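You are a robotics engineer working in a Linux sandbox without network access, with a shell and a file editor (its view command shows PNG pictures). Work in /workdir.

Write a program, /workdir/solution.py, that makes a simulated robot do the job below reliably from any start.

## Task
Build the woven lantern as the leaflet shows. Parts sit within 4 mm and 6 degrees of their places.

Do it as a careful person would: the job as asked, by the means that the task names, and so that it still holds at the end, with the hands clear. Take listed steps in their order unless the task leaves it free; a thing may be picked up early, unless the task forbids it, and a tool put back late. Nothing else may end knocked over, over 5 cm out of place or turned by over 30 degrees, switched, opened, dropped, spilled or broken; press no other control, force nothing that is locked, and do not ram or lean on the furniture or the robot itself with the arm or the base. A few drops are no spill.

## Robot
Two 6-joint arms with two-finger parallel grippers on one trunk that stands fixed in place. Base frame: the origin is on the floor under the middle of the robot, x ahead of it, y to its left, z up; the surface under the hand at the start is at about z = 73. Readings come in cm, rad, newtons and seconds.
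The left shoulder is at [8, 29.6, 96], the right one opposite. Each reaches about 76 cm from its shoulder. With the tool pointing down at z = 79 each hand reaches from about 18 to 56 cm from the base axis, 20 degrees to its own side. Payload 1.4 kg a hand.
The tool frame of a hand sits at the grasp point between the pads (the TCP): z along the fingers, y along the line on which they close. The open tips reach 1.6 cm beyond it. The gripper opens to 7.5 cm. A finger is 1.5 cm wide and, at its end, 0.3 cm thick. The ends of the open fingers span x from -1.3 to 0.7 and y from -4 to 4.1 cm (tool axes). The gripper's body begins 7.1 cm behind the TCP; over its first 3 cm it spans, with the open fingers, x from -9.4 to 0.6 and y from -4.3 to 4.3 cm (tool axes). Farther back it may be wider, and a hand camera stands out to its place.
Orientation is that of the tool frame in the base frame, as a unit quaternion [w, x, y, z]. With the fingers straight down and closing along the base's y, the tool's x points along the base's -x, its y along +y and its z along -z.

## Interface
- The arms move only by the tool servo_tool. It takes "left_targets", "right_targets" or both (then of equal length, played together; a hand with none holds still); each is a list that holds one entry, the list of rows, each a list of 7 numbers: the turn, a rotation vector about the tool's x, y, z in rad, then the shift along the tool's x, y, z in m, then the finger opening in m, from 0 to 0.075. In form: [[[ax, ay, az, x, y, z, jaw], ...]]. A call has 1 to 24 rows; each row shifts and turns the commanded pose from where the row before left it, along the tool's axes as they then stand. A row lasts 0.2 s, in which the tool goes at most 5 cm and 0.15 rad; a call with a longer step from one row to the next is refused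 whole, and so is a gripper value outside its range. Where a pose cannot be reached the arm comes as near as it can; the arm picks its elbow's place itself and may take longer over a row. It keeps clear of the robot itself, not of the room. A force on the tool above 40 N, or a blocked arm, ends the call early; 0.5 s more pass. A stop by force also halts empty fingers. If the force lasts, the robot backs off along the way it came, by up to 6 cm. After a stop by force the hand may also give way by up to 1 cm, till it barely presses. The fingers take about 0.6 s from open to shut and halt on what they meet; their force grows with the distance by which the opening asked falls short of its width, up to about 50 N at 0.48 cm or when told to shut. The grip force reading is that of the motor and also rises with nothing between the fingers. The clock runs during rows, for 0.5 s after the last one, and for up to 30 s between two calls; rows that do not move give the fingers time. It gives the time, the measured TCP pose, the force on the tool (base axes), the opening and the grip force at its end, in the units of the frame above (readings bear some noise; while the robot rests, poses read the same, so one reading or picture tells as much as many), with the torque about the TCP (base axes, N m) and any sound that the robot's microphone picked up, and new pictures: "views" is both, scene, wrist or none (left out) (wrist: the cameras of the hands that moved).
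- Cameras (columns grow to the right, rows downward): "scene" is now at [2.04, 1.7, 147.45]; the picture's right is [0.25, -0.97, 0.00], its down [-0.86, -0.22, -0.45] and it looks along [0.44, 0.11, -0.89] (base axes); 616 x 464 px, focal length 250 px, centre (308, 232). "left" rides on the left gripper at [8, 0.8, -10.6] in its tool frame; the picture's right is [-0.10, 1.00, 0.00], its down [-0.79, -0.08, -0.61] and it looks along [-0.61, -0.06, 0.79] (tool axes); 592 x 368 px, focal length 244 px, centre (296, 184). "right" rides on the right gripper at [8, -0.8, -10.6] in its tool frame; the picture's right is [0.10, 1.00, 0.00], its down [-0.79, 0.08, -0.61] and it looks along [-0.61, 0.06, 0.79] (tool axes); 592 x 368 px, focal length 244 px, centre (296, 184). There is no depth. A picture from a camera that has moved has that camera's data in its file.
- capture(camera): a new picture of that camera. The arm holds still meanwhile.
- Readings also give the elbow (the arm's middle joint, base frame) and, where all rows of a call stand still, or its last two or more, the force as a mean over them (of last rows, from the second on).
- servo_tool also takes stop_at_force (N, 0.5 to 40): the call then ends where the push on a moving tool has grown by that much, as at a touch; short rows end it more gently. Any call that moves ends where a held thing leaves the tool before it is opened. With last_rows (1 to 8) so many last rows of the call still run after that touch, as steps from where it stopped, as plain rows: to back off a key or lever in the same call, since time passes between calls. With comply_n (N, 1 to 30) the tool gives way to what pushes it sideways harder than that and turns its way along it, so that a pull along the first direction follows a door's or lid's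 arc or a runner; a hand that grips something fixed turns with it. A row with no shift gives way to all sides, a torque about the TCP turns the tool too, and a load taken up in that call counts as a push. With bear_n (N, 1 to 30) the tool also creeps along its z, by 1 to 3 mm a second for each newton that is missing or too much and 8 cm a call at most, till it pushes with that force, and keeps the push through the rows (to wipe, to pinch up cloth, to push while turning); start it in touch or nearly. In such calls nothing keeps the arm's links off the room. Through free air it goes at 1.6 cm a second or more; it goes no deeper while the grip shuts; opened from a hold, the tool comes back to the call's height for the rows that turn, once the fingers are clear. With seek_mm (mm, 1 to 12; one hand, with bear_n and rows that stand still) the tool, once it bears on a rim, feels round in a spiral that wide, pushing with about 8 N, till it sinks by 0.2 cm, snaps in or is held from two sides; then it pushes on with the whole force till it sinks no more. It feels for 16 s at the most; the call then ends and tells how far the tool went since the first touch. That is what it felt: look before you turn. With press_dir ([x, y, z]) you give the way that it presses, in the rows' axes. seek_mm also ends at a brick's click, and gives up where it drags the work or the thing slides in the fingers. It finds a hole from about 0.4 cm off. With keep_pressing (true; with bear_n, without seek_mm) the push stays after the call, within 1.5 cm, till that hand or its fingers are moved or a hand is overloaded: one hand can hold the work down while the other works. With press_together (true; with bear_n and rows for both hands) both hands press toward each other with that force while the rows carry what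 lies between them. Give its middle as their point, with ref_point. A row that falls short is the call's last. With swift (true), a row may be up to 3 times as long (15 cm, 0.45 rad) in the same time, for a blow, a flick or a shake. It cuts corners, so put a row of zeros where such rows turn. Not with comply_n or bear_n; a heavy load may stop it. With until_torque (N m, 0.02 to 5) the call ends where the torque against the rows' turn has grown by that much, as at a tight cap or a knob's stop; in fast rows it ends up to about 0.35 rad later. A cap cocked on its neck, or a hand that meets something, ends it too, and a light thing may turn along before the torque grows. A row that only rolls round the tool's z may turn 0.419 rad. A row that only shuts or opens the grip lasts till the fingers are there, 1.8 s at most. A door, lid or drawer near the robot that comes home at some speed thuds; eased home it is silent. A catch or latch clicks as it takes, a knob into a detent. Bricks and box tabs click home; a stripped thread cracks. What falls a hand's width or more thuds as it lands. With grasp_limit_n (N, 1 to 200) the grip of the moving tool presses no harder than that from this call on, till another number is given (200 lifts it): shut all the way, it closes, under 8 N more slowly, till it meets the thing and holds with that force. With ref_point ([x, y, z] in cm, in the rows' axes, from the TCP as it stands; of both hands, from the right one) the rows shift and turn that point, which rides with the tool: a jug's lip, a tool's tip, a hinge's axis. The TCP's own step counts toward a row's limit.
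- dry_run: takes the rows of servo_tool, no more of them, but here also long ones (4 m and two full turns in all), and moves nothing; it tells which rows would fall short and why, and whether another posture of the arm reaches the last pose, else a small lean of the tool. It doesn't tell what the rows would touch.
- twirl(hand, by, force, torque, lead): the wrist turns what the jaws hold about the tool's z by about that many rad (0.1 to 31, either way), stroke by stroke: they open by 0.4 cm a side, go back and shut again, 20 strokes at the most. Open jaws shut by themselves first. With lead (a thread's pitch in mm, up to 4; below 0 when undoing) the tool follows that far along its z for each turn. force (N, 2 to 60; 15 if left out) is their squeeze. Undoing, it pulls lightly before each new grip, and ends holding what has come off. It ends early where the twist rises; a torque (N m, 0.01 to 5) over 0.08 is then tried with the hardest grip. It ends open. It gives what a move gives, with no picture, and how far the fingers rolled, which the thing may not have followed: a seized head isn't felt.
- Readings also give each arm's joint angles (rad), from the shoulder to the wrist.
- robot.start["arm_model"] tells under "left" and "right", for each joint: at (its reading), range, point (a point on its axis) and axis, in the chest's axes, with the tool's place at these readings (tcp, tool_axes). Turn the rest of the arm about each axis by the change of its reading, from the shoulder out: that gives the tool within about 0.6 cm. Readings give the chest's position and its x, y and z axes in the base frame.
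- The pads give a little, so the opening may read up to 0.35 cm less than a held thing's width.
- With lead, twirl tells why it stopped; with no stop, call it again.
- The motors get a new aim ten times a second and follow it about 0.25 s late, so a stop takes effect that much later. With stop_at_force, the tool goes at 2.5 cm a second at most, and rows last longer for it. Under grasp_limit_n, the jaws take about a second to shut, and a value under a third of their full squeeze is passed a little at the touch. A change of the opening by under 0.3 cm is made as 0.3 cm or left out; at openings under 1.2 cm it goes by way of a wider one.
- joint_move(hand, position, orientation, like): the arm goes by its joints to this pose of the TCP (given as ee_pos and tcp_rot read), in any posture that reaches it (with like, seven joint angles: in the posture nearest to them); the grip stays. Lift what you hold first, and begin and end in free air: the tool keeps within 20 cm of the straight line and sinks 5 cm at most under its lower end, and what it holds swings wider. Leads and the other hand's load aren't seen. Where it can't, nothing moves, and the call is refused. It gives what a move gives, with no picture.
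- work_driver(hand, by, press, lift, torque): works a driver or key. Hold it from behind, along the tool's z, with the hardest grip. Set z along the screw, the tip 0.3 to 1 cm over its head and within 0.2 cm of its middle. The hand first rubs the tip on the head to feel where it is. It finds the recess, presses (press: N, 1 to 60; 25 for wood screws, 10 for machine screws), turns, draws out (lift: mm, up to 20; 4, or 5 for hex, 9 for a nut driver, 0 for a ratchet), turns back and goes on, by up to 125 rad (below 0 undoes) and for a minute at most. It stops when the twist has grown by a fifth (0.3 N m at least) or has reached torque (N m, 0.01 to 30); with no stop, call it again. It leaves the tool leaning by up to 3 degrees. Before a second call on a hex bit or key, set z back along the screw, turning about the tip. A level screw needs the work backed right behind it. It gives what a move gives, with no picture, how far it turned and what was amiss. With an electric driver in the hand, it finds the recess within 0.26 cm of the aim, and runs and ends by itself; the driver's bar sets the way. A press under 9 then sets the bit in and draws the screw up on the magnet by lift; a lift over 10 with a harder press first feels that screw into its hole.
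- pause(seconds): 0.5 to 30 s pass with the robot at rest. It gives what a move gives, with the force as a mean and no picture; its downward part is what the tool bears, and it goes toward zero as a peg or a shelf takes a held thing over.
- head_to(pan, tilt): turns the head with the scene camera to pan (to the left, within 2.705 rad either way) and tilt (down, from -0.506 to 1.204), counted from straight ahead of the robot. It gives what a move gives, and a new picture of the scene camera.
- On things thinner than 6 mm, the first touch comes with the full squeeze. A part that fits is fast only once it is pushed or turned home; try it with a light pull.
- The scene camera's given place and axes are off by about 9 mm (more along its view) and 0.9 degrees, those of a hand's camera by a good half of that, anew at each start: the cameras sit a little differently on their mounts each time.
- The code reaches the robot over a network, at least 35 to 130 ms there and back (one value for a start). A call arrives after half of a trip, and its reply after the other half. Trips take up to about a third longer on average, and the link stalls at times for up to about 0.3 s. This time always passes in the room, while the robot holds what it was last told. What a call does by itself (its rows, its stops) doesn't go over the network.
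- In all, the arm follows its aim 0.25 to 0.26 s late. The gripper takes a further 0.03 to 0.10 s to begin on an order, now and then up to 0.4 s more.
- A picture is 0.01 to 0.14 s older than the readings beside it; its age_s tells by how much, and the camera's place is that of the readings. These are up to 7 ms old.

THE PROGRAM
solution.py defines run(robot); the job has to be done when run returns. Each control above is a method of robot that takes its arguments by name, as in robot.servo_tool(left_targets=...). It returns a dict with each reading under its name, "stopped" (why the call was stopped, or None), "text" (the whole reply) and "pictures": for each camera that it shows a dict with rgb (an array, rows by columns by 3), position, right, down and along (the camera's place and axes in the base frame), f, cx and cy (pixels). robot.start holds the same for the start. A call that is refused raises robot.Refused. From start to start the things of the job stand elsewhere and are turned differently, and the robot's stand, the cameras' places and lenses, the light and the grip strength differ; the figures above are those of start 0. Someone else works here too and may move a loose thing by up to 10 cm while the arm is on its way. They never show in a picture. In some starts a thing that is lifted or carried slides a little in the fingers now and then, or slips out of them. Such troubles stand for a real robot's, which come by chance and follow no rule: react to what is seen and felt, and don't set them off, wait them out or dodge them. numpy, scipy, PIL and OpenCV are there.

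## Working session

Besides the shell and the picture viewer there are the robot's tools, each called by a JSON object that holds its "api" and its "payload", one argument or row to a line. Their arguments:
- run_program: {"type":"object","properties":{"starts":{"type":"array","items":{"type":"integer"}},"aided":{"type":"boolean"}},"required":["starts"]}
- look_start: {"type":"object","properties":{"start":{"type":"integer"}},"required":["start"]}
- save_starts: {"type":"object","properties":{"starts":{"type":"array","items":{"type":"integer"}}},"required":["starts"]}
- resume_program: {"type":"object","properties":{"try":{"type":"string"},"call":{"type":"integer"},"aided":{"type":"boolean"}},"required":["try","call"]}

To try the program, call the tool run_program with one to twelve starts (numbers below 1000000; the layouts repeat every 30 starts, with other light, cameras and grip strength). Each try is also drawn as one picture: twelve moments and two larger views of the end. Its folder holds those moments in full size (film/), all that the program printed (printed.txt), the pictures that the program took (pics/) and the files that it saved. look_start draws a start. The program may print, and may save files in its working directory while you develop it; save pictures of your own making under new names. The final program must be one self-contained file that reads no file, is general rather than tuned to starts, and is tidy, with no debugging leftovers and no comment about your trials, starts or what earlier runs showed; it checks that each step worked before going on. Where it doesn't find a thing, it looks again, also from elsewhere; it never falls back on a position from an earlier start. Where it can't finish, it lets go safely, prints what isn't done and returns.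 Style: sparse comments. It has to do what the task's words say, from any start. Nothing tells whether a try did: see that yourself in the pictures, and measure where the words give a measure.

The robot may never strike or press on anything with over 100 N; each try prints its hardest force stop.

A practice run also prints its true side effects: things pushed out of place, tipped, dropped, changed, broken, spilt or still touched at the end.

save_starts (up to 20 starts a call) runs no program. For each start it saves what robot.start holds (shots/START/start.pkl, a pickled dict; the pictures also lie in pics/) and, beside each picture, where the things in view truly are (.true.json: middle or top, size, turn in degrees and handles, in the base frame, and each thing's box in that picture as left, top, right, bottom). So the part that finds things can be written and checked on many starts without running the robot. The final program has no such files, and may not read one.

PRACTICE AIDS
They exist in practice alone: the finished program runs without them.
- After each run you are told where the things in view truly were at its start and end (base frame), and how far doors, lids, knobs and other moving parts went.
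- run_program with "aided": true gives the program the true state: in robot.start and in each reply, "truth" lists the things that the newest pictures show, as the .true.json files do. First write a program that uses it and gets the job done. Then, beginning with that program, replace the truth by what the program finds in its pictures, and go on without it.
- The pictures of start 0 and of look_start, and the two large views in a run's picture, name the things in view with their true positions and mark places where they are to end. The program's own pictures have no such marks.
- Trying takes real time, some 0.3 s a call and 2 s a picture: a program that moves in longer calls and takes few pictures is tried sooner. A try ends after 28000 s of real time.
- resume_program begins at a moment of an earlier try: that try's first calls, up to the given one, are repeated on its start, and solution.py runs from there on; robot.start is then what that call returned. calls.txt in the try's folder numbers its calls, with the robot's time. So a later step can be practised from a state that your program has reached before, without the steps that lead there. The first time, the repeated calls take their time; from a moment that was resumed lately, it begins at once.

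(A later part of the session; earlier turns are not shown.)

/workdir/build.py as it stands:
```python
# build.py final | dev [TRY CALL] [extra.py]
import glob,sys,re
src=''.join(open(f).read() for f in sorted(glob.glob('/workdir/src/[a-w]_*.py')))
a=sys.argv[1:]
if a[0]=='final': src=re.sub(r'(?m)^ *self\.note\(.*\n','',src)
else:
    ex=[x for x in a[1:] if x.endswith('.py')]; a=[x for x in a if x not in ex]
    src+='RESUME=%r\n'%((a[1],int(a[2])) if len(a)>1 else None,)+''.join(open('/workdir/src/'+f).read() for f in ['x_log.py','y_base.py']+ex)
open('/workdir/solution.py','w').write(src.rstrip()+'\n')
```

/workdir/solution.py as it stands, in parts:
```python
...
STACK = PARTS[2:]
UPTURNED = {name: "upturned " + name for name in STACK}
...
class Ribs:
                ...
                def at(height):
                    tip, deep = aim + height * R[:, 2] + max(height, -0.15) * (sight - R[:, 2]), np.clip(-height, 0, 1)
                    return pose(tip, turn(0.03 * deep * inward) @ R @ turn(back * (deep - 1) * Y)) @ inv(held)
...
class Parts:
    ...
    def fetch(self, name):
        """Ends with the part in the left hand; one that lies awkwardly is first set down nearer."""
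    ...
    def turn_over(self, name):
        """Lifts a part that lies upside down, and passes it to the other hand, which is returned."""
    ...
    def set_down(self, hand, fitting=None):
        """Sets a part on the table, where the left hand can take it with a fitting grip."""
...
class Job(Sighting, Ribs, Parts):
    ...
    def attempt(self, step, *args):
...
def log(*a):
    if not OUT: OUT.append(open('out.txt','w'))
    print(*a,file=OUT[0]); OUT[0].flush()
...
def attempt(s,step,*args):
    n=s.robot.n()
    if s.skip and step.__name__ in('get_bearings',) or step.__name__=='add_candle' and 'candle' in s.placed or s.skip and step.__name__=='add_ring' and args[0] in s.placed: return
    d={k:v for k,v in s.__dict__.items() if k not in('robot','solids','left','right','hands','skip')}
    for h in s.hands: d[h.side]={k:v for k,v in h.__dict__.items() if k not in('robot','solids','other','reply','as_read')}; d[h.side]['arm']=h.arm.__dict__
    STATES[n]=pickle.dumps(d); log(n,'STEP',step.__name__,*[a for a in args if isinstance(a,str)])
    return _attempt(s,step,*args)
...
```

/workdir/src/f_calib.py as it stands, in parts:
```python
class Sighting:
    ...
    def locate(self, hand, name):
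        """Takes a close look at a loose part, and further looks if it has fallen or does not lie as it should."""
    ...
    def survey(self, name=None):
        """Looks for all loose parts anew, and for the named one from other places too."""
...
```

```bash
cd /workdir; cat runs/061_start354/out.txt | cut -c1-220 | tail -70; echo ------; cat runs/061_start338/out.txt | cut -c1-220 | tail -40
```

```text
0 STEP get_bearings
5 sight left 0 [-0.02 -0.03  0.51  1.43 -1.38  0.26] 0.9732142857142857
6 sight left 0 [-0.11 -0.02  0.79  0.11 -0.28  0.23] 0.8883928571428571
7 sight left 0 [-0.06  0.07  0.77 -0.19 -0.3  -0.65] 0.9419642857142857
8 sight left 0 [ 0.02  0.04  0.78 -0.38 -0.04 -0.21] 0.9776785714285714
9 sight left 1 [-0.01  0.    0.03  2.66 -0.36  0.29] 0.7916666666666666
10 sight left 1 [-0.   -0.    0.   -0.24 -0.06  0.18] 0.7166666666666667
10 zero [-0.06  0.05  0.1   1.94  0.53 -1.71] [ 1.02 -0.76 -0.11] 0.6434975977642561
10 bearings [49.02 19.38 75.  ] [47.97 -3.69 76.45] [ 0.62 -1.42  0.  ] ['crown', 'candle', 'narrow openwork band', 'wide openwork band', 'striped band', 'black band', 'red band']
TEST crown
13 sight right 0 [ 0.08 -0.01 -0.06  0.35  2.25  1.04] 0.8541666666666666
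14 sight right 0 [ 0.01 -0.01 -0.    0.04  0.07  0.13] 0.781021897810219
15 sight right 0 [-0.01 -0.   -0.   -0.12  0.16  0.19] 0.8680555555555556
16 sight right 0 [-0.    0.   -0.   -0.05  0.09 -0.05] 0.8583333333333333
16 zero [ 0.71 -0.05  0.17  2.3   2.73 -3.62] [ 0.79 -0.12 -0.17] 0.4017858282087001
17 pick right crown [0.07 0.23 0.15] 0.96 14.94829823018267 19.999999999999996
21 held crown 2.52 [ 0.01  0.02 -0.    0.14  0.07  0.15] 0.76
25 offer upturned crown [-0.01 -0.   -0.01 -0.14  0.09 -0.13] 0.84
31 set down left upturned crown [33. -1. 73.]
33 held upturned crown 0.52 [ 0.03 -0.01 -0.01  0.04  0.11 -0.32] 0.96
NOW UPTURNED
39 survey {'candle': array([32.8, 14.4]), 'narrow openwork band': array([52. , 61.6]), 'wide openwork band': array([52.4, 42.8]), 'striped band': array([ 50.4, -22.8]), 'crown': array([34. , -1.2]), 'black band': array([
39 STEP step
41 locate left crown [ 0.51 -0.3   0.18] 0.7675982925050399
42 locate left crown [0.76 0.09 0.05] 0.7375914823653094
43 locate left crown [ 0.05 -0.48  0.3 ] 0.576443428104619
43 fallen crown [33.05 -1.03 73.78] [0. 0. 1.] 0.7701670532809526
43 upturned? [33.09 -1.   72.79] [0. 0. 1.] 0.888246224957354
47 pick right upturned crown [ 0.59  0.68 -0.02] 0.71 59.4573072374061 19.683498079413685
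52 held upturned crown 0.52 [ 0.04 -0.   -0.01  0.01 -0.09 -0.34] 0.82
55 offer crown [ 0.02 -0.    0.05 -0.35  0.02 -0.24] 0.75
62 set down left crown [33. -1. 73.]
63 held crown 2.48 [ 0.01 -0.01 -0.    0.04 -0.05 -0.28] 0.89
68 locate left crown [ 0.19 -0.12  0.1 ] 0.9847276364312028
69 locate left crown [ 0.17 -0.29  0.02] 0.9972318708896637
70 locate left crown [ 0.1  -0.23 -0.05] 0.9974988996982574
70 fallen crown [33.16 -1.29 73.02] [-0.  0.  1.] 0.9953235536813736
70 upturned? [32.5  -1.43 73.5 ] [-0.09  0.11  0.99] 0.4784445743560791
71 pick left crown [-0.19  0.1   0.05] 0.91 -49.005705037667624 19.999999999999996
74 held crown 2.36 [ 0.01 -0.03 -0.    0.1  -0.05 -0.2 ] 0.88
74 set down left crown [33. -1. 73.]
75 held crown 2.36 [ 0.   -0.01 -0.   -0.01 -0.    0.02] 0.93
80 locate left crown [ 0.   -0.07  0.1 ] 0.9776119402985075
81 locate left crown [ 0.03 -0.18  0.06] 0.9897293816594517
82 locate left crown [ 0.01 -0.1  -0.02] 0.9863467326164246
82 fallen crown [33.03 -1.18 73.06] [-0.  0.  1.] 0.9883775443329531
82 upturned? [32.35 -1.38 73.64] [-0.1   0.13  0.99] 0.4866765710783997
------
  File "solution.py", line 1723, in put_plan
    slide = self.slide(T @ inv(held)) if "band" in name else 0.15 * (name == "crown")
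            ~~~~~~~~~~^^^^^^^^^^^^^^^
  File "solution.py", line 1713, in slide
    room = np.min([(self.solids["rib", hole](P) - balls[:, 3]).min(1) for hole in self.holes], 0)
    return _wrapreduction(a, np.minimum, 'min', axis, None, out,
                          keepdims=keepdims, initial=initial, where=where)
    return ufunc.reduce(obj, axis, dtype, out, **passkwargs)
           ~~~~~~~~~~~~^^^^^^^^^^^^^^^^^^^^^^^^^^^^^^^^^^^^^
ValueError: zero-size array to reduction operation minimum which has no identity

82 survey {'crown': array([26.4, -5.2]), 'wide openwork band': array([38.8, 40.8]), 'narrow openwork band': array([52.8, 60.4]), 'striped band': array([ 30.8, -22.8]), 'black band': array([33.2, 59.6]), 'red band': array
83 foot [ 0.    0.   -0.    0.04 -0.13 -0.04] 0.9419642857142857
84 count [] []
84 TROUBLE step ValueError('zero-size array to reduction operation minimum which has no identity') Traceback (most recent call last):
  File "solution.py", line 2045, in attempt
    return step(*args)
  File "solution.py", line 2154, in step
    self.fetch(name); self.set_down(self.left); self.locate(self.left,name)
    ~~~~~~~~~~^^^^^^
  File "solution.py", line 1755, in fetch
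    fitting = self.fitting_grips(name)
  File "solution.py", line 1735, in fitting_grips
    poses, room = self.put_plan(name, held)
                  ~~~~~~~~~~~~~^^^^^^^^^^^^
  File "solution.py", line 1723, in put_plan
    slide = self.slide(T @ inv(held)) if "band" in name else 0.15 * (name == "crown")
            ~~~~~~~~~~^^^^^^^^^^^^^^^
  File "solution.py", line 1713, in slide
    room = np.min([(self.solids["rib", hole](P) - balls[:, 3]).min(1) for hole in self.holes], 0)
    return _wrapreduction(a, np.minimum, 'min', axis, None, out,
                          keepdims=keepdims, initial=initial, where=where)
    return ufunc.reduce(obj, axis, dtype, out, **passkwargs)
           ~~~~~~~~~~~~^^^^^^^^^^^^^^^^^^^^^^^^^^^^^^^^^^^^^
ValueError: zero-size array to reduction operation minimum which has no identity
```

```bash
cd /workdir; cat src/h_parts.py; cat src/i_job.py; cat src/z_flip.py
```

```text
def grip_on(name, yaw, tilt, side):
    """The tool's pose in a part's frame: across the candle, spread in the crown's hole, or on a band's wall."""
    shape, R = SHAPES[name], attitude(yaw, tilt)
    if name == "candle":
        return pose((shape.height - 1.5) * Z - R @ [-0.4, 0, 0.5], R)
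    if name == "crown":
        return pose((shape.height - 1.1) * Z - R @ [0, 0, 1.6], R)
    lean = LEAN if name in STACK else -LEAN
    R, z = turn(yaw * Z) @ turn(side * lean * X) @ attitude(0, tilt), shape.height - 0.8
    wall = z * Z + np.interp(z, *shape.profile.T[::-1]) * side * level(yaw + np.pi / 2)
    return pose(wall - R @ [np.interp(tilt, (-0.45, 0, 0.9), (-1.3, -0.55, 0.15)), 0, 0.85], R)


def way_off(tool):
    """The shift that takes the tool off a part: up, or back along the fingers where they point at the trunk."""
    return 4.5 * (tool[:3, 2] / tool[2, 2] if tool[0, 2] < -0.3 else Z)


def jaws_for(name):
    """The openings for coming up to a part, for holding it and for letting it go."""
    return {"candle": (6.2, 0, 5.0), "crown": (0.6, 3.2, 0.6)}.get(name, (3.0, 0, 1.4))


def grips_for(name):
    """(cost, tilt, side) of the grips that hold a part well."""
    tilts = [20, 10, 30, 0, 40] + (name != "crown") * [50, -12, -25] + (name == "candle") * [55, 59, -38, -45]
    rate, sides = {"candle": 0.01, "crown": 0.03}.get(name, 0.015), (1,) if name in ("candle", "crown") else (1, -1)
    return [(rate * abs(tilt - 20), np.radians(tilt), side) for tilt in tilts for side in sides]


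class Parts:
    """The steps that pick up the round parts and put them on the foot. The right hand only brings them nearer."""

    def seat(self, name):
        height = 0 if name == "candle" else 0.2 + 2.9 * STACK.index(name)
        return pose(self.foot[:3, 3] + height * Z)

    def lantern(self):
        return ["foot", "ring", *self.placed, *(("rib", hole) for hole in self.holes)]

    def pick_plan(self, hand, name, T, grips):
        """The tool's pose for picking up a part that lies at T, and its clearance."""
        toppled, options = T[2, 2] < 0.5, []
        ahead = heading(T[2, :3]) if toppled else hand.arm.bearing(T[:3, 3])
        for cost, tilt, side in grips:
            for yaw in [np.pi * (tilt > 0)] if toppled else np.radians(np.arange(-100, 101, 12.5)):
                tool = T @ grip_on(name, ahead + yaw, tilt, side)
                options.append((cost + 0.4 * abs(yaw) * (not toppled), [tool, shifted(tool, way_off(tool))], tool))
        wide = jaws_for(name)[0]
        return hand.choose(options, 1.3, [name, "arm"] + ["table"] * (not toppled), wide, swept_balls(wide))

    def slide(self, tool):
        """How far above its seat a band has to be let go, so that the hand keeps clear of the ribs."""
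        balls, heights = moved(hand_balls(1.4), tool), np.arange(17, 0.1, -0.2)
        balls = balls[np.linalg.norm(balls[:, :2] - self.foot[:2, 3], axis=1) < 7 + balls[:, 3]]
        P = balls[:, :3] + heights[:, None, None] * Z
        room = np.min([(self.solids["rib", hole](P) - balls[:, 3]).min(1) for hole in self.holes], 0)
        return heights[np.minimum.accumulate(room) > 0.3].min(initial=17)

    def put_plan(self, name, held):
        """The part's poses over the lantern and where it is let go, and the clearance."""
        hand, seat, options = self.left, self.seat(name), []
        facing = heading(inv(held)[:3, 1]) - np.pi / 2
        hover = (RING_TOP + 1.4 if name == "candle" else 92.8) - seat[2, 3]
        for yaw in np.radians(np.arange(-90, 91, 7.5)):
            T = seat @ pose(R=turn((hand.arm.bearing(seat[:3, 3]) + yaw - facing) * Z))
            slide = self.slide(T @ inv(held)) if "band" in name else 0.15 * (name == "crown")
            poses = shifted(T, hover * Z), shifted(T, slide * Z)
            options.append((0.4 * abs(yaw) + 0.25 * slide, [P @ inv(held) for P in poses], poses))
        return hand.choose(options, 1.3, self.lantern() + [name, "arm"], jaws_for(name)[2], NO_BALLS)

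    def fitting_grips(self, name):
        """The grips with which the left hand can put a part in its place, with the cost of doing so."""
        fitting = []
        for cost, tilt, side in grips_for(name):
            if name == "candle" and not 0 <= tilt < 0.9:
                continue
            held = inv(grip_on(name, 0, tilt, side))
            poses, room = self.put_plan(name, held)
            spare = self.put_plan(name, held @ pose(-Z, turn(0.05 * Y)))[1] if room > 0.8 else 0
            if spare > 0.5:
                fitting.append((cost + 0.25 * (poses[1][2, 3] - self.seat(name)[2, 3]), tilt, side))
        return fitting

    def carrier(self, name, fitting):
        """Which hand takes a part, the tool's pose for it, and whether it can go on to the lantern."""
        tool, room = self.pick_plan(self.left, name, self.at[name], fitting)
        if room > 0.8:
            return self.left, tool, True
        plans = [(hand, *self.pick_plan(hand, name, self.at[name], grips_for(name))) for hand in self.hands]
        merit = lambda plan: min(plan[2], 1.3) - 0.01 * plan[0].arm.distance(self.at[name])
        hand, other_tool, other_room = max(plans, key=merit)
        if room > max(other_room - 0.2, 0.2):
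            return self.left, tool, True
        return hand, other_tool if other_room > 0.1 else None, False

    def fetch(self, name):
        """Ends with the part in the left hand; one that lies awkwardly is first set down nearer."""
        fitting = self.fitting_grips(name)
        for hand in self.hands:
            if name in hand.left_at:
                self.at.setdefault(name, hand.left_at.pop(name))
        if UPTURNED.get(name) in self.at:
            self.at[name] = self.at.pop(UPTURNED[name])
            self.furnish()
        for _ in range(5):
            if name not in self.at:
                self.survey(name)
            hand = self.carrier(name, fitting)[0]
            self.ready(hand)
            if not self.locate(hand, name):
                continue
            if name not in self.at:
                self.set_down(self.turn_over(name), fitting)
                continue
            chosen, tool, onward = self.carrier(name, fitting)
            if tool is None:
                raise Trouble(f"the {name} is out of reach")
            self.ready(chosen)
            self.pick(chosen, name, tool)
            if onward:
                return
            self.set_down(chosen, fitting)
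        raise Trouble(f"the {name} cannot be got hold of")

    def turn_over(self, name):
        """Lifts a part that lies upside down, and passes it to the other hand, which is returned."""
        upturned, shape, (wide, tight, _) = UPTURNED[name], SHAPES[name], jaws_for(name)
        for hand in self.hands:
            self.ready(hand)
        giver, tool, _ = self.carrier(upturned, [])
        if tool is None:
            raise Trouble(f"the {upturned} is out of reach")
        self.ready(giver)
        self.pick(giver, upturned, tool)
        taker, held = giver.other, inv(grip_on(name, 0, np.radians(20), 1))
        offer, (aside, before, grip) = self.meeting(giver, held, shape.height)
        giver.go(offer, rest=1)
        part = giver.T @ inv(offer) @ grip @ held
        taker.go(aside, jaw=wide)
        taker.glide(before, step=2.5, rest=1, picture=True)
        seen, quality = find_held_part(taker.own_view(NO_BALLS), shape, inv(taker.T) @ part)
        self.note("offer", name, offset(part, taker.T @ seen), round(quality, 2))
        if quality > 0.4:
            part = taker.T @ seen
        taker.glide(part @ pose(2 * Z) @ inv(held), step=1.5)
        taker.glide(part @ inv(held), step=1)
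        taker.settle(part @ inv(held), 0.2)
        taker.seize(tight)
        taker.hold(name, inv(taker.T) @ part)
        giver.let_go(2)
        giver.rise(-5 * part[:3, 2])
        giver.park()
        return taker

    def pick(self, hand, name, tool):
        wide, tight, _ = jaws_for(name)
        hand.go(shifted(tool, way_off(tool)), jaw=wide, rest=1, picture=True)
        view, shape, near = hand.view(NO_BALLS), SHAPES[name], self.at[name]
        T, score = max(fit_part(view, shape, near), find_part(view, shape, near, 2), key=lambda fit: fit[1])
        shift = offset(near, T)[3:]
        self.note("pick", hand.side, name, offset(self.at[name], T)[3:], round(score, 2), np.degrees(heading(tool[:3, 1]) - np.pi / 2), np.degrees(np.arcsin(-tool[2, 0])))
        if score < 0.28 or np.linalg.norm(shift) > 2:
            raise Trouble(f"the {name} is not under the hand")
        tool = shifted(tool, shift)
        if np.linalg.norm(offset(hand.T, tool)[3:5]) > 0.4:
            hand.glide(shifted(tool, 0.85 * way_off(tool)), step=1.5)
        hand.glide(tool, step=1.5)
        hand.settle(tool, 0.2)
        hand.seize(tight)
        hand.hold(name, inv(hand.T) @ T)
        del self.at[name]
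        self.furnish()
        hand.rise(way_off(tool), rest=1, picture=True)
        self.see_load(hand)

    def see_load(self, hand):
        held, quality = find_held_part(hand.own_view(NO_BALLS), SHAPES[hand.holds], hand.held)
        self.note("held", hand.holds, hand.gap, offset(hand.held, held), round(quality, 2))
        if quality > 0.3:
            hand.hold(hand.holds, held)

    def free_spots(self, hand, radius):
        """Bare places on the table, the handiest first."""
        spots = spots_in(24, 52, -28, 60, 3)
        solids = [drum(T[:3, 3], SHAPES[name].radius, 80) for name, T in self.at.items()]
        solids += [self.solids[name] for name in ("foot", "block", "leaflet")]
        spots = spots[np.min([solid(spots + Z) for solid in solids], 0) > radius + 2.5]
        far = lambda hand: np.linalg.norm(spots[:, :2] - hand.arm.point[0, :2], axis=1)
        cost = np.abs(far(self.left) - 40) + np.maximum(far(hand) - 45, 0) + 0.5 * np.abs(spots[:, 0] - 32)
        return spots[np.argsort(cost)]

    def set_down(self, hand, fitting=None):
        """Sets a part on the table, where the left hand can take it with a fitting grip."""
        name, facing = hand.holds, heading(inv(hand.held)[:3, 1]) - np.pi / 2
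        for spot in self.free_spots(hand, SHAPES[name].radius)[:40]:
            options = []
            for yaw in np.radians(np.arange(-90, 91, 15)):
                tool = pose(spot + 0.25 * Z, turn((hand.arm.bearing(spot) + yaw - facing) * Z)) @ inv(hand.held)
                options.append((0.4 * abs(yaw), [tool, shifted(tool, 4.5 * Z)], tool))
            tool, room = hand.choose(options, 1.5, ["table"], jaws_for(name)[2], NO_BALLS)
            if room > 1 and (not fitting or self.pick_plan(self.left, name, pose(spot), fitting)[1] > 1.2):
                break
        else:
            raise Trouble(f"there is no place to set the {name} down")
        self.note("set down", hand.side, name, spot)
        hand.go(shifted(tool, 4.5 * Z), rest=1, picture=True)
        place = tool @ hand.held
        self.see_load(hand)
        tool = place @ inv(hand.held)
        hand.glide(tool, step=1.2)
        hand.settle(tool, 0.2, hand.held[:3, 3])
        hand.let_go(jaws_for(name)[2])
        hand.rise(4.5 * Z)
        self.at[name] = pose(spot)
        self.furnish()

    def lay_down_rib(self, hand):
        spots, options = self.free_spots(hand, 6)[:40:5], []
        for spot, yaw, lean in itertools.product(spots, np.arange(0, 6.2, 0.8), (1.5, 1, 0.5, 0)):
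            for spin in np.arange(4) * np.pi / 2:
                tool = pose(spot + Z, turn(lean * level(yaw)) @ turn(spin * Z)) @ inv(hand.held)
                options.append((-0.5 * lean, [tool], tool))
        tool, room = hand.choose(options, 0.5)
        if room < 0.2:
            raise Trouble("there is no place to lay the rib down")
        hand.go(tool)
        hand.let_go(3)
        hand.rise(4 * Z)

    def hover(self, name):
        """Brings the load over its place and sees how it lies in the fingers; returns where it is let go."""
        hand = self.left
        self.ready(hand)
        for move in (hand.go, hand.glide):
            poses, room = self.put_plan(name, hand.held)
            if room < 0.2:
                raise Trouble(f"the {name} lies badly in the fingers")
            before = hand.held
            move(poses[0] @ inv(hand.held), rest=1, picture=True)
            self.see_load(hand)
            if np.linalg.norm(offset(before, hand.held) * [7, 7, 7, 1, 1, 1]) < 0.5:
                break
        return poses[1]

    def add_candle(self):
        hand = self.left
        self.fetch("candle")
        seat = self.hover("candle")
        for attempt in range(6):
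            view = hand.view(moved([[0, 0, z, 2.0] for z in (0.5, 2, 3.5, 5)], hand.T @ hand.held))
            foot, _, quality = fit_outline([view], self.foot, foot_outline, (8, 5, 3, 2), [0.01] * 3 + [0.5] * 3)
            self.note("ring", offset(self.foot, foot), round(quality, 2))
            if quality < 0.4:
                raise Trouble("the foot is not in its place")
            mouth = apply(foot, (RING_TOP - FOOT_TOP) * Z) + 0.04 * max(attempt - 1, 0) * level(2.4 * attempt)
            at = lambda height: pose(mouth + height * Z, seat[:3, :3]) @ inv(hand.held)
            if self.insert(at, mouth, Z, 1.4) > 0.65:
                break
            hand.glide(at(1.4), step=0.7, rest=1, picture=True)
            self.see_load(hand)
        else:
            raise Trouble("the candle does not go into the ring")
        hand.let_go(jaws_for("candle")[2])
        hand.rise(5.5 * Z, rest=1, picture=True)
        elsewhere = (self.look_at(hand, mouth, yaw, 0.3, 18, ["ring"]) and self.candle_stands() for yaw in (0.7, -0.7))
        if not self.candle_stands() and not any(elsewhere):
            raise Trouble("the candle does not stand in the ring")
        self.placed.append("candle")
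        self.furnish()

    def candle_stands(self):
        outline, spread = SHAPES["candle"].outline, [1e-3] * 3 + [0.05] * 3
        T, _, quality = fit_outline([self.left.view(NO_BALLS)], self.seat("candle"), outline, (6, 4, 3), spread)
        self.note("candle", offset(self.seat("candle"), T)[3:], round(quality, 2))
        return quality > 0.4 and np.linalg.norm(offset(self.seat("candle"), T)) < 0.7

    def add_ring(self, name):
        """Lowers a band or the crown over the ribs as far as the hand can follow, and lets it go."""
        hand = self.left
        if name not in self.placed and name not in self.at:
            self.placed += [name] * (name in self.stack_offsets([name]))
        if name not in self.placed:
            self.fetch(name)
            low = self.hover(name)
            self.note("slide", name, round(low[2, 3] - self.seat(name)[2, 3], 1))
            hand.glide(low @ inv(hand.held), step=1.5)
            hand.settle(low @ inv(hand.held), 0.1, hand.held[:3, 3], 6)
            self.note("off", apply(hand.T, hand.held[:3, 3]) - low[:3, 3])
            hand.let_go(jaws_for(name)[2])
            hand.rise((93.5 - low[2, 3]) * Z)
            self.placed.append(name)
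        self.furnish()
        self.true_up()

    def stack_offsets(self, names):
        """How far each of these parts lies off the lantern's middle, if it is seen at the height of its seat."""
        views, offsets = self.lantern_views(), {}
        solids = {name: self.solids[name] for name in self.lantern()}
        for name in reversed(names):
            shape, seat = SHAPES[name], self.seat(name)
            off, quality = find_stacked_part(views, shape, seat, [solids[other] for other in solids if other != name])
            self.note("   stack", name, off[:2], round(quality, 2))
            if quality > 0.3 and not ribs_show(views, shape, seat):
                offsets[name], solids[name] = off * [1, 1, 0], shape.solid(shifted(seat, off))
        return offsets

    def true_up(self):
        """Pushes what has landed off the middle to its place, from the bottom up.

        The ribs centre the lowest band, and the narrow one is hidden once the red one lies on it.
        """
        top, pushed, way, deeper = self.placed[-1], None, None, 0
        names = [name for name in self.placed[2:-1] if name != "narrow openwork band"] + [top]
        for allowed in np.linspace(0.18, 0.3, 9):
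            offsets = self.stack_offsets(names)
            if top not in offsets:
                raise Trouble(f"the {self.placed.pop()} is not on its seat")
            for name, off in reversed(offsets.items()):
                size = np.linalg.norm(off)
                if name != STACK[0] and size > (allowed if name == top else 0.3):
                    again = name == pushed and unit(off) @ way > 0.7
                    pushed, way, deeper = name, unit(off), deeper + 0.6 * size if again else 0.15
                    if self.push(name, way, deeper):
                        break
                    if size > 0.38:
                        raise Trouble(f"the {name} lies off the middle, out of the fingers' reach")
            else:
                return
        raise Trouble("the bands do not stay in the middle")

    def push_options(self, name, way):
        """Poses in which the tips of the shut fingers just touch a seated part, from about this side."""
        seat, balls, bearing = self.seat(name), hand_balls(0), self.left.arm.bearing(self.foot[:3, 3])
        tips, shape = balls[balls[:, 2] > 1], SHAPES[name]
        asides, yaws = np.arange(-1.05, 1.1, 0.35), np.arange(-1.6, 1.7, 0.4)
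        for aside, yaw, tilt, lean in itertools.product(asides, yaws, (0, 0.4, 0.8), (0, 0.3, 0.6)):
            out = level(heading(way) + aside)
            R = turn(lean * np.cross(Z, out)) @ attitude(bearing + yaw, tilt)
            tip = tips[np.argmin(tips[:, :3] @ R.T @ out)]
            reach = np.interp(1.2, *shape.profile.T[::-1]) + shape.skin + tip[3]
            T = pose(seat[:3, 3] + 1.2 * Z + reach * out - R @ tip[:3], R)
            gaps = self.solids[name](apply(T, balls[:, :3])) - balls[:, 3]
            if gaps[balls[:, 2] < 0].min() > 0.25:
                T = shifted(T, -gaps.min() * out)
                cost = 0.45 * abs(aside) + 0.1 * (abs(yaw) + tilt + abs(lean - 0.3))
                yield cost, [T, shifted(T, 2.2 * out)], (T, out, tip[:3])

    def push(self, name, way, deeper):
        hand = self.left
        choice, room = hand.choose(self.push_options(name, way), 0.8, [name], 0)
        self.note("push", name, way[:2], round(deeper, 2), round(room, 2))
        if room < 0.4:
            return False
        T, out, tip = choice
        T = shifted(T, -deeper * out)
        hand.go(shifted(T, 2.2 * out), margin=1.5, jaw=0)
        hand.glide(shifted(T, 0.9 * out), step=1)
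        hand.shove(T, tip, -out)
        hand.glide(shifted(T, 2.2 * out), step=1)
        return True


class Job(Sighting, Ribs, Parts):
    def __init__(self, robot):
        self.robot = robot
        self.solids = {"things": box(pose([60, 0, 80]), [45, 70, 12]), "leaflet": box(pose([70, 20, 85]), [15, 40, 15])}
        self.hands = self.left, self.right = Hand(robot, "left", self.solids), Hand(robot, "right", self.solids)
        self.left.other, self.right.other = self.right, self.left
        self.at, self.slots, self.holes, self.placed = {}, set(range(8)), {}, []
        self.good_grip, self.troubles = True, 0

    def build(self):
        self.attempt(self.get_bearings)
        self.attempt(self.add_candle)
        while len(self.holes) < 8:
            self.attempt(self.add_rib)
        for name in STACK[:-1]:
            self.attempt(self.add_ring, name)
        self.attempt(self.true_ribs)
        self.attempt(self.add_ring, "crown")

    def attempt(self, step, *args):
        for retries in itertools.count():
            self.left.retries = self.right.retries = retries
            try:
                if retries:
                    self.recover()
                return step(*args)
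            except Exception as trouble:
                self.note("TROUBLE", step.__name__, repr(trouble), '' if isinstance(trouble, Trouble) else __import__('traceback').format_exc())
                self.troubles += 1
                if retries == 5 or self.troubles > 30:
                    raise Trouble(str(trouble)) from None
                print(f"Trying again: {trouble}.")

    def recover(self):
        """Backs off, and finds out anew where everything is."""
        for hand in self.hands:
            hand.rise(4 * Z)
        if self.left.calibrated:
            for hand in self.hands:
                if hand.holds in SHAPES:
                    self.set_down(hand)
            if self.left.holds:
                self.hand_over(self.left)
            self.survey()
            self.refind_foot()

    def withdraw(self):
        for hand in self.hands:
            try:
                hand.rise(4 * Z)
                if hand.holds:
                    (self.lay_down_rib if hand.holds == "rib" else self.set_down)(hand)
                hand.park()
            except Exception as trouble:
                print(f"The {hand.side} hand could not be drawn back: {trouble}.")


def run(robot):
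    job = Job(robot)
    try:
        job.build()
        askew = sum(abs(slid) > 0.55 for slid in job.holes.values())
        print(f"Not finished: all parts are on, but {askew} ribs stand askew." if askew else "The lantern is built.")
    except Trouble as trouble:
        missing = ", ".join(name for name in ["candle"] + STACK if name not in job.placed) or "none"
        print(f"Not finished: {trouble}. Ribs missing: {8 - len(job.holes)}; parts missing: {missing}.")
    job.withdraw()
# flip a part onto its back with the same routine, then recover it
def build(self):
    self.attempt(self.get_bearings)
    k=int(abs(self.foot[0,3]*7+self.foot[1,3]*3))
    name=PICK(self)
    log('TEST',name)
    up=UPTURNED[name]
    g=globals(); go,jf=g['grip_on'],g['jaws_for']
    UPTURNED[up]=name
    self.locate(self.left,name) if self.at[name][1,3]>-15 else None
    self.set_down(self.turn_over(up))
    del UPTURNED[up]
    self.left.slips[name]=self.at[up][:3,3]
    log('NOW UPTURNED')
    self.survey()
    def step():
        self.fetch(name); self.set_down(self.left); self.locate(self.left,name)
    self.attempt(step)
def PICK(self):
    x=self.foot[0,3]
    return 'crown' if x>41 else 'red band' if x>34 else 'wide openwork band' if x>30 else 'black band'
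Job.build=build
```

```bash
cd /workdir; for s in 350 338 358 360; do echo "== $s"; grep -v -E "sight|^  |^$|zero " runs/061_start$s/out.txt | cut -c1-160 | tail -32; done
```

```text
== 350
19 pick right crown [-0.11  0.37  0.05] 0.97 52.46440430914572 19.999999999999993
24 held crown 2.49 [-0.   -0.01  0.   -0.15  0.04  0.03] 0.81
29 offer upturned crown [-0.01 -0.    0.   -0.07  0.32  0.2 ] 0.86
36 set down left upturned crown [30. -1. 73.]
38 held upturned crown 0.51 [ 0.04 -0.   -0.01  0.11  0.08 -0.17] 0.96
NOW UPTURNED
45 survey {'narrow openwork band': array([49.6, 62.4]), 'wide openwork band': array([43.2, 38. ]), 'black band': array([26., 62.]), 'red band': array([27.6, 38.
45 STEP step
47 locate left crown [ 0.21 -0.71  0.32] 0.5992152445456561
48 locate left crown [ 0.95 -0.17  0.07] 0.7773102101157694
49 locate left crown [-0.16 -0.79  0.15] 0.6092709747072476
49 fallen crown [30.05 -1.06 73.97] [0. 0. 1.] 0.7253221918474868
49 upturned? [30.1 -1.  73. ] [0. 0. 1.] 0.7875160100810668
53 pick right upturned crown [ 0.17  0.36 -0.04] 0.71 25.286121681653995 19.683498079413685
57 held upturned crown 0.49 [-0.04 -0.01  0.01 -0.17  0.18  0.1 ] 0.83
61 offer crown [ 0.    0.    0.04 -0.06  0.13  0.38] 0.84
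69 set down left crown [30. -1. 73.]
70 held crown 2.34 [ 0.   -0.02 -0.   -0.01 -0.17 -0.05] 0.83
75 locate left crown [-0.13 -0.24  0.18] 0.7793396905536083
76 locate left crown [-0.13 -0.22  0.09] 0.8369129991811864
77 locate left crown [-0.1  -0.12  0.1 ] 0.9633824201433332
77 fallen crown [29.9  -1.11 73.11] [0. 0. 1.] 0.9038574408657793
77 upturned? [29.09 -1.46 73.37] [-0.    0.13  0.99] 0.5125764125796972
78 pick left crown [-0.07 -0.07  0.08] 0.81 -52.47232727910273 19.999999999999993
82 held crown 2.45 [ 0.02 -0.04 -0.01 -0.28 -0.25  0.06] 0.9
82 set down left crown [30. -1. 73.]
83 held crown 2.45 [-0.01 -0.01  0.   -0.    0.   -0.  ] 0.9
87 locate left crown [-0.12 -0.18  0.17] 0.823572315856592
88 locate left crown [-0.01 -0.16  0.03] 0.8702685552484849
89 locate left crown [-0.09 -0.06  0.08] 0.9404519262946546
89 fallen crown [29.91 -1.05 73.1 ] [0. 0. 1.] 0.9052578559001447
89 upturned? [28.94 -1.25 73.35] [0.09 0.1  0.99] 0.5793533299029971
== 338
36 set down right upturned red band [ 45. -22.  73.]
38 held upturned red band 0.49 [ 0.01 -0.   -0.    0.05 -0.06 -0.01] 1.0
NOW UPTURNED
45 survey {'crown': array([26.4, -5.2]), 'narrow openwork band': array([52.8, 60.4]), 'wide openwork band': array([38.8, 40.8]), 'striped band': array([ 30.8, -
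45 STEP step
45 TROUBLE step ValueError('zero-size array to reduction operation minimum which has no identity') Traceback (most recent call last):
ValueError: zero-size array to reduction operation minimum which has no identity
50 survey {'crown': array([26.4, -4.8]), 'wide openwork band': array([38.8, 40.8]), 'narrow openwork band': array([52.8, 60.4]), 'striped band': array([ 30.8, -
52 foot [ 0.    0.01  0.    0.13  0.14 -0.06] 0.9330357142857143
53 count [] []
53 TROUBLE step ValueError('zero-size array to reduction operation minimum which has no identity') Traceback (most recent call last):
ValueError: zero-size array to reduction operation minimum which has no identity
59 survey {'crown': array([26.4, -5.2]), 'narrow openwork band': array([52.8, 60.4]), 'wide openwork band': array([38.8, 40.8]), 'striped band': array([ 30.8, -
60 foot [-0.   -0.   -0.01  0.07 -0.28 -0.02] 0.9464285714285714
61 count [] []
61 TROUBLE step ValueError('zero-size array to reduction operation minimum which has no identity') Traceback (most recent call last):
ValueError: zero-size array to reduction operation minimum which has no identity
67 survey {'crown': array([26.4, -5.2]), 'wide openwork band': array([38.8, 40.8]), 'narrow openwork band': array([52.8, 60.4]), 'striped band': array([ 30.8, -
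68 foot [ 0.    0.   -0.   -0.05  0.06 -0.04] 0.9464285714285714
69 count [] []
69 TROUBLE step ValueError('zero-size array to reduction operation minimum which has no identity') Traceback (most recent call last):
ValueError: zero-size array to reduction operation minimum which has no identity
74 survey {'crown': array([26.4, -5.2]), 'wide openwork band': array([38.8, 40.8]), 'narrow openwork band': array([52.8, 60.4]), 'striped band': array([ 30.8, -
75 foot [ 0.    0.01  0.   -0.04  0.12 -0.02] 0.9151785714285714
76 count [] []
76 TROUBLE step ValueError('zero-size array to reduction operation minimum which has no identity') Traceback (most recent call last):
ValueError: zero-size array to reduction operation minimum which has no identity
82 survey {'crown': array([26.4, -5.2]), 'wide openwork band': array([38.8, 40.8]), 'narrow openwork band': array([52.8, 60.4]), 'striped band': array([ 30.8, -
83 foot [ 0.    0.   -0.    0.04 -0.13 -0.04] 0.9419642857142857
84 count [] []
84 TROUBLE step ValueError('zero-size array to reduction operation minimum which has no identity') Traceback (most recent call last):
ValueError: zero-size array to reduction operation minimum which has no identity
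== 358
32 set down right upturned wide openwork band [ 36. -28.  73.]
34 held upturned wide openwork band 0.46 [ 0.02 -0.01 -0.01 -0.23  0.01 -0.18] 0.92
NOW UPTURNED
40 survey {'crown': array([30.4,  2.8]), 'narrow openwork band': array([60.8, 58.4]), 'candle': array([56. , 23.6]), 'striped band': array([ 29.6, -14. ]), 'bla
40 STEP step
40 TROUBLE step ValueError('zero-size array to reduction operation minimum which has no identity') Traceback (most recent call last):
ValueError: zero-size array to reduction operation minimum which has no identity
44 survey {'crown': array([30.4,  2.8]), 'narrow openwork band': array([60.8, 58.4]), 'candle': array([56. , 23.6]), 'striped band': array([ 29.6, -14. ]), 'bla
46 foot [-0.    0.   -0.    0.14 -0.05  0.02] 0.8973214285714286
47 count [] []
47 TROUBLE step ValueError('zero-size array to reduction operation minimum which has no identity') Traceback (most recent call last):
ValueError: zero-size array to reduction operation minimum which has no identity
53 survey {'crown': array([30.8,  2.4]), 'narrow openwork band': array([60.8, 58.4]), 'candle': array([56. , 23.6]), 'striped band': array([ 29.6, -14. ]), 'bla
55 foot [ 0.   -0.   -0.   -0.02 -0.07  0.  ] 0.9553571428571429
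56 count [] []
56 TROUBLE step ValueError('zero-size array to reduction operation minimum which has no identity') Traceback (most recent call last):
ValueError: zero-size array to reduction operation minimum which has no identity
62 survey {'crown': array([30.4,  2.4]), 'narrow openwork band': array([60.8, 58.4]), 'candle': array([56. , 23.6]), 'striped band': array([ 29.6, -14. ]), 'bla
63 foot [ 0.    0.    0.   -0.05  0.16 -0.07] 0.9732142857142857
64 count [] []
64 TROUBLE step ValueError('zero-size array to reduction operation minimum which has no identity') Traceback (most recent call last):
ValueError: zero-size array to reduction operation minimum which has no identity
69 survey {'crown': array([30. ,  2.8]), 'narrow openwork band': array([60.8, 58.4]), 'candle': array([56. , 23.6]), 'striped band': array([ 29.6, -14. ]), 'bla
71 foot [-0.    0.   -0.    0.1  -0.07  0.06] 0.8928571428571429
72 count [] []
72 TROUBLE step ValueError('zero-size array to reduction operation minimum which has no identity') Traceback (most recent call last):
ValueError: zero-size array to reduction operation minimum which has no identity
78 survey {'narrow openwork band': array([60.8, 58.4]), 'crown': array([30.4,  2.4]), 'candle': array([56. , 23.6]), 'striped band': array([ 29.6, -14. ]), 'bla
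79 foot [-0.   -0.    0.   -0.02  0.05 -0.06] 1.0
80 count [] []
80 TROUBLE step ValueError('zero-size array to reduction operation minimum which has no identity') Traceback (most recent call last):
ValueError: zero-size array to reduction operation minimum which has no identity
== 360
35 set down right upturned black band [ 48. -19.  73.]
37 held upturned black band 0.41 [ 0.01  0.   -0.01 -0.07  0.04 -0.13] 0.76
NOW UPTURNED
42 survey {'crown': array([30.4,  5.2]), 'wide openwork band': array([41.2, 50. ]), 'striped band': array([ 29.6, -22.4]), 'narrow openwork band': array([59.2, 
42 STEP step
42 TROUBLE step ValueError('zero-size array to reduction operation minimum which has no identity') Traceback (most recent call last):
ValueError: zero-size array to reduction operation minimum which has no identity
47 survey {'crown': array([30.4,  5.2]), 'wide openwork band': array([41.2, 50. ]), 'striped band': array([ 29.6, -22.4]), 'narrow openwork band': array([59.2, 
48 foot [-0.    0.   -0.    0.06  0.01 -0.1 ] 0.8705357142857143
49 count [] []
49 TROUBLE step ValueError('zero-size array to reduction operation minimum which has no identity') Traceback (most recent call last):
ValueError: zero-size array to reduction operation minimum which has no identity
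55 survey {'crown': array([30.4,  5.2]), 'wide openwork band': array([41.2, 50. ]), 'striped band': array([ 29.6, -22.4]), 'narrow openwork band': array([59.2, 
56 foot [ 0.    0.   -0.    0.   -0.15 -0.04] 0.9196428571428571
57 count [] []
57 TROUBLE step ValueError('zero-size array to reduction operation minimum which has no identity') Traceback (most recent call last):
ValueError: zero-size array to reduction operation minimum which has no identity
63 survey {'crown': array([30.4,  5.2]), 'wide openwork band': array([41.2, 50. ]), 'striped band': array([ 29.6, -22.4]), 'narrow openwork band': array([59.2, 
64 foot [ 0.   -0.    0.    0.02  0.07 -0.06] 0.9330357142857143
65 count [] []
65 TROUBLE step ValueError('zero-size array to reduction operation minimum which has no identity') Traceback (most recent call last):
ValueError: zero-size array to reduction operation minimum which has no identity
70 survey {'crown': array([30.4,  5.2]), 'wide openwork band': array([41.2, 50. ]), 'striped band': array([ 29.6, -22.4]), 'narrow openwork band': array([59.2, 
71 foot [-0.    0.    0.    0.01  0.06 -0.06] 0.8839285714285714
72 count [] []
72 TROUBLE step ValueError('zero-size array to reduction operation minimum which has no identity') Traceback (most recent call last):
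ValueError: zero-size array to reduction operation minimum which has no identity
78 survey {'crown': array([30.4,  5.2]), 'wide openwork band': array([41.2, 50. ]), 'striped band': array([ 29.6, -22.4]), 'narrow openwork band': array([59.2, 
79 foot [ 0.   -0.    0.    0.04  0.02 -0.02] 0.8973214285714286
80 count [] []
80 TROUBLE step ValueError('zero-size array to reduction operation minimum which has no identity') Traceback (most recent call last):
ValueError: zero-size array to reduction operation minimum which has no identity
```

```bash
cd /workdir; grep -n "def locate" -A48 src/f_calib.py; cat > src/z_flip.py <<'EOF'
def build(self):
    self.attempt(self.get_bearings)
    name=PICK(self)
    log('TEST',name)
    up=UPTURNED[name]
    for other in sorted(STACK[:-1], key=lambda n: -self.at[n][1,3])[:3]:
        if other != name and self.at[other][1,3]>-5:
            self.left.slips[other]=self.at[other][:3,3]
            self.locate(self.left,other)
            log('UPRIGHT', other, other in self.at)
            self.left.slips.pop(other,None)
    UPTURNED[up]=name
    self.locate(self.left,name) if self.at[name][1,3]>-15 else None
    self.set_down(self.turn_over(up))
    del UPTURNED[up]
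    self.left.slips[name]=self.at[up][:3,3]
    log('NOW UPTURNED')
    self.survey()
    self.fetch(name)
def PICK(self):
    x=self.foot[0,3]
    return 'striped band' if x>41 else 'red band' if x>34 else 'wide openwork band' if x>30 else 'black band'
Job.build=build
Job.slide=lambda self,tool: 1.0
EOF
python3 build.py dev z_flip.py; tail -5 solution.py
```

```text
105:    def locate(self, hand, name):
106-        """Takes a close look at a loose part, and further looks if it has fallen or does not lie as it should."""
107-        near, views, score = self.at[name], [], 0
108-        enough = np.inf if name in {*self.left.slips, *self.right.slips} & set(STACK) else 0.6
109-        for yaw, distance in ((0, 13), (0.8, 20), (-0.8, 20)):
110-            if score < enough and self.look_at(hand, near[:3, 3], yaw, 0.3, distance, [name]):
111-                views.append(hand.view(NO_BALLS))
112-                T, score = find_part(views[-1], SHAPES[name], near, 4)
113-                self.note("locate", hand.side, name, offset(near, T)[3:], score)
114-        del self.at[name]
115-        if score < enough and views:
116-            taken = [*self.at.values(), *map(self.seat, self.placed)]
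117-            T, score = find_fallen_part(views, SHAPES[name], near, taken)
118-            self.note("fallen", name, T[:3, 3], T[:3, 2], score)
119-            other, also = find_fallen_part(views, SHAPES[UPTURNED[name]], near, taken) if name in STACK else (T, 0)
120-            self.note("upturned?", other[:3, 3], other[:3, 2], also)
121-            if also > score + 0.04:
122-                name, T, score = UPTURNED[name], other, also
123-        if score > 0.52:
124-            self.at[name] = T
125-        self.furnish()
126-        return name in self.at
127-
128-    def survey(self, name=None):
129-        """Looks for all loose parts anew, and for the named one from other places too."""
130-        names = [other for other in PARTS[1:] if other not in self.placed]
131-        for view in itertools.chain(self.scene_views(), (view for view, _ in self.table_views())):
132-            found = search_table(view, names)
133-            free = lambda T: min(self.solids[thing](T[:3, 3] + Z) for thing in ("foot", "block", "leaflet")) > 0
134-            self.at.update({other: T for other, T in found.items() if free(T)})
135-            self.furnish()
136-            self.note("survey", {n: T[:2, 3] for n, T in found.items()})
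137-            if name is None or name in self.at:
138-                return
139-            names = [name]
140-        raise Trouble(f"the {name} is nowhere to be seen")
141-
142-    def lantern_views(self):
143-        """Pictures of the lantern from two sides, set right by the foot's rim."""
144-        hand, where = self.left, (0.3, 25, self.lantern())
145-        self.ready(hand)
146-        views = [hand.view(NO_BALLS) for yaw in (0.8, -0.8) if self.look_at(hand, self.foot[:3, 3], yaw, *where)]
147-        foot, quality = anchor(views, self.foot, [self.solids[name] for name in self.placed])
148-        self.note("anchor", offset(self.foot, foot)[3:5], round(quality, 2))
149-        if len(views) < 2 or quality < 0.2:
150-            raise Trouble("the foot is not in its place")
151-        self.foot = foot
152-        self.furnish()
153-        return views
def PICK(self):
    x=self.foot[0,3]
    return 'striped band' if x>41 else 'red band' if x>34 else 'wide openwork band' if x>30 else 'black band'
Job.build=build
Job.slide=lambda self,tool: 1.0
```

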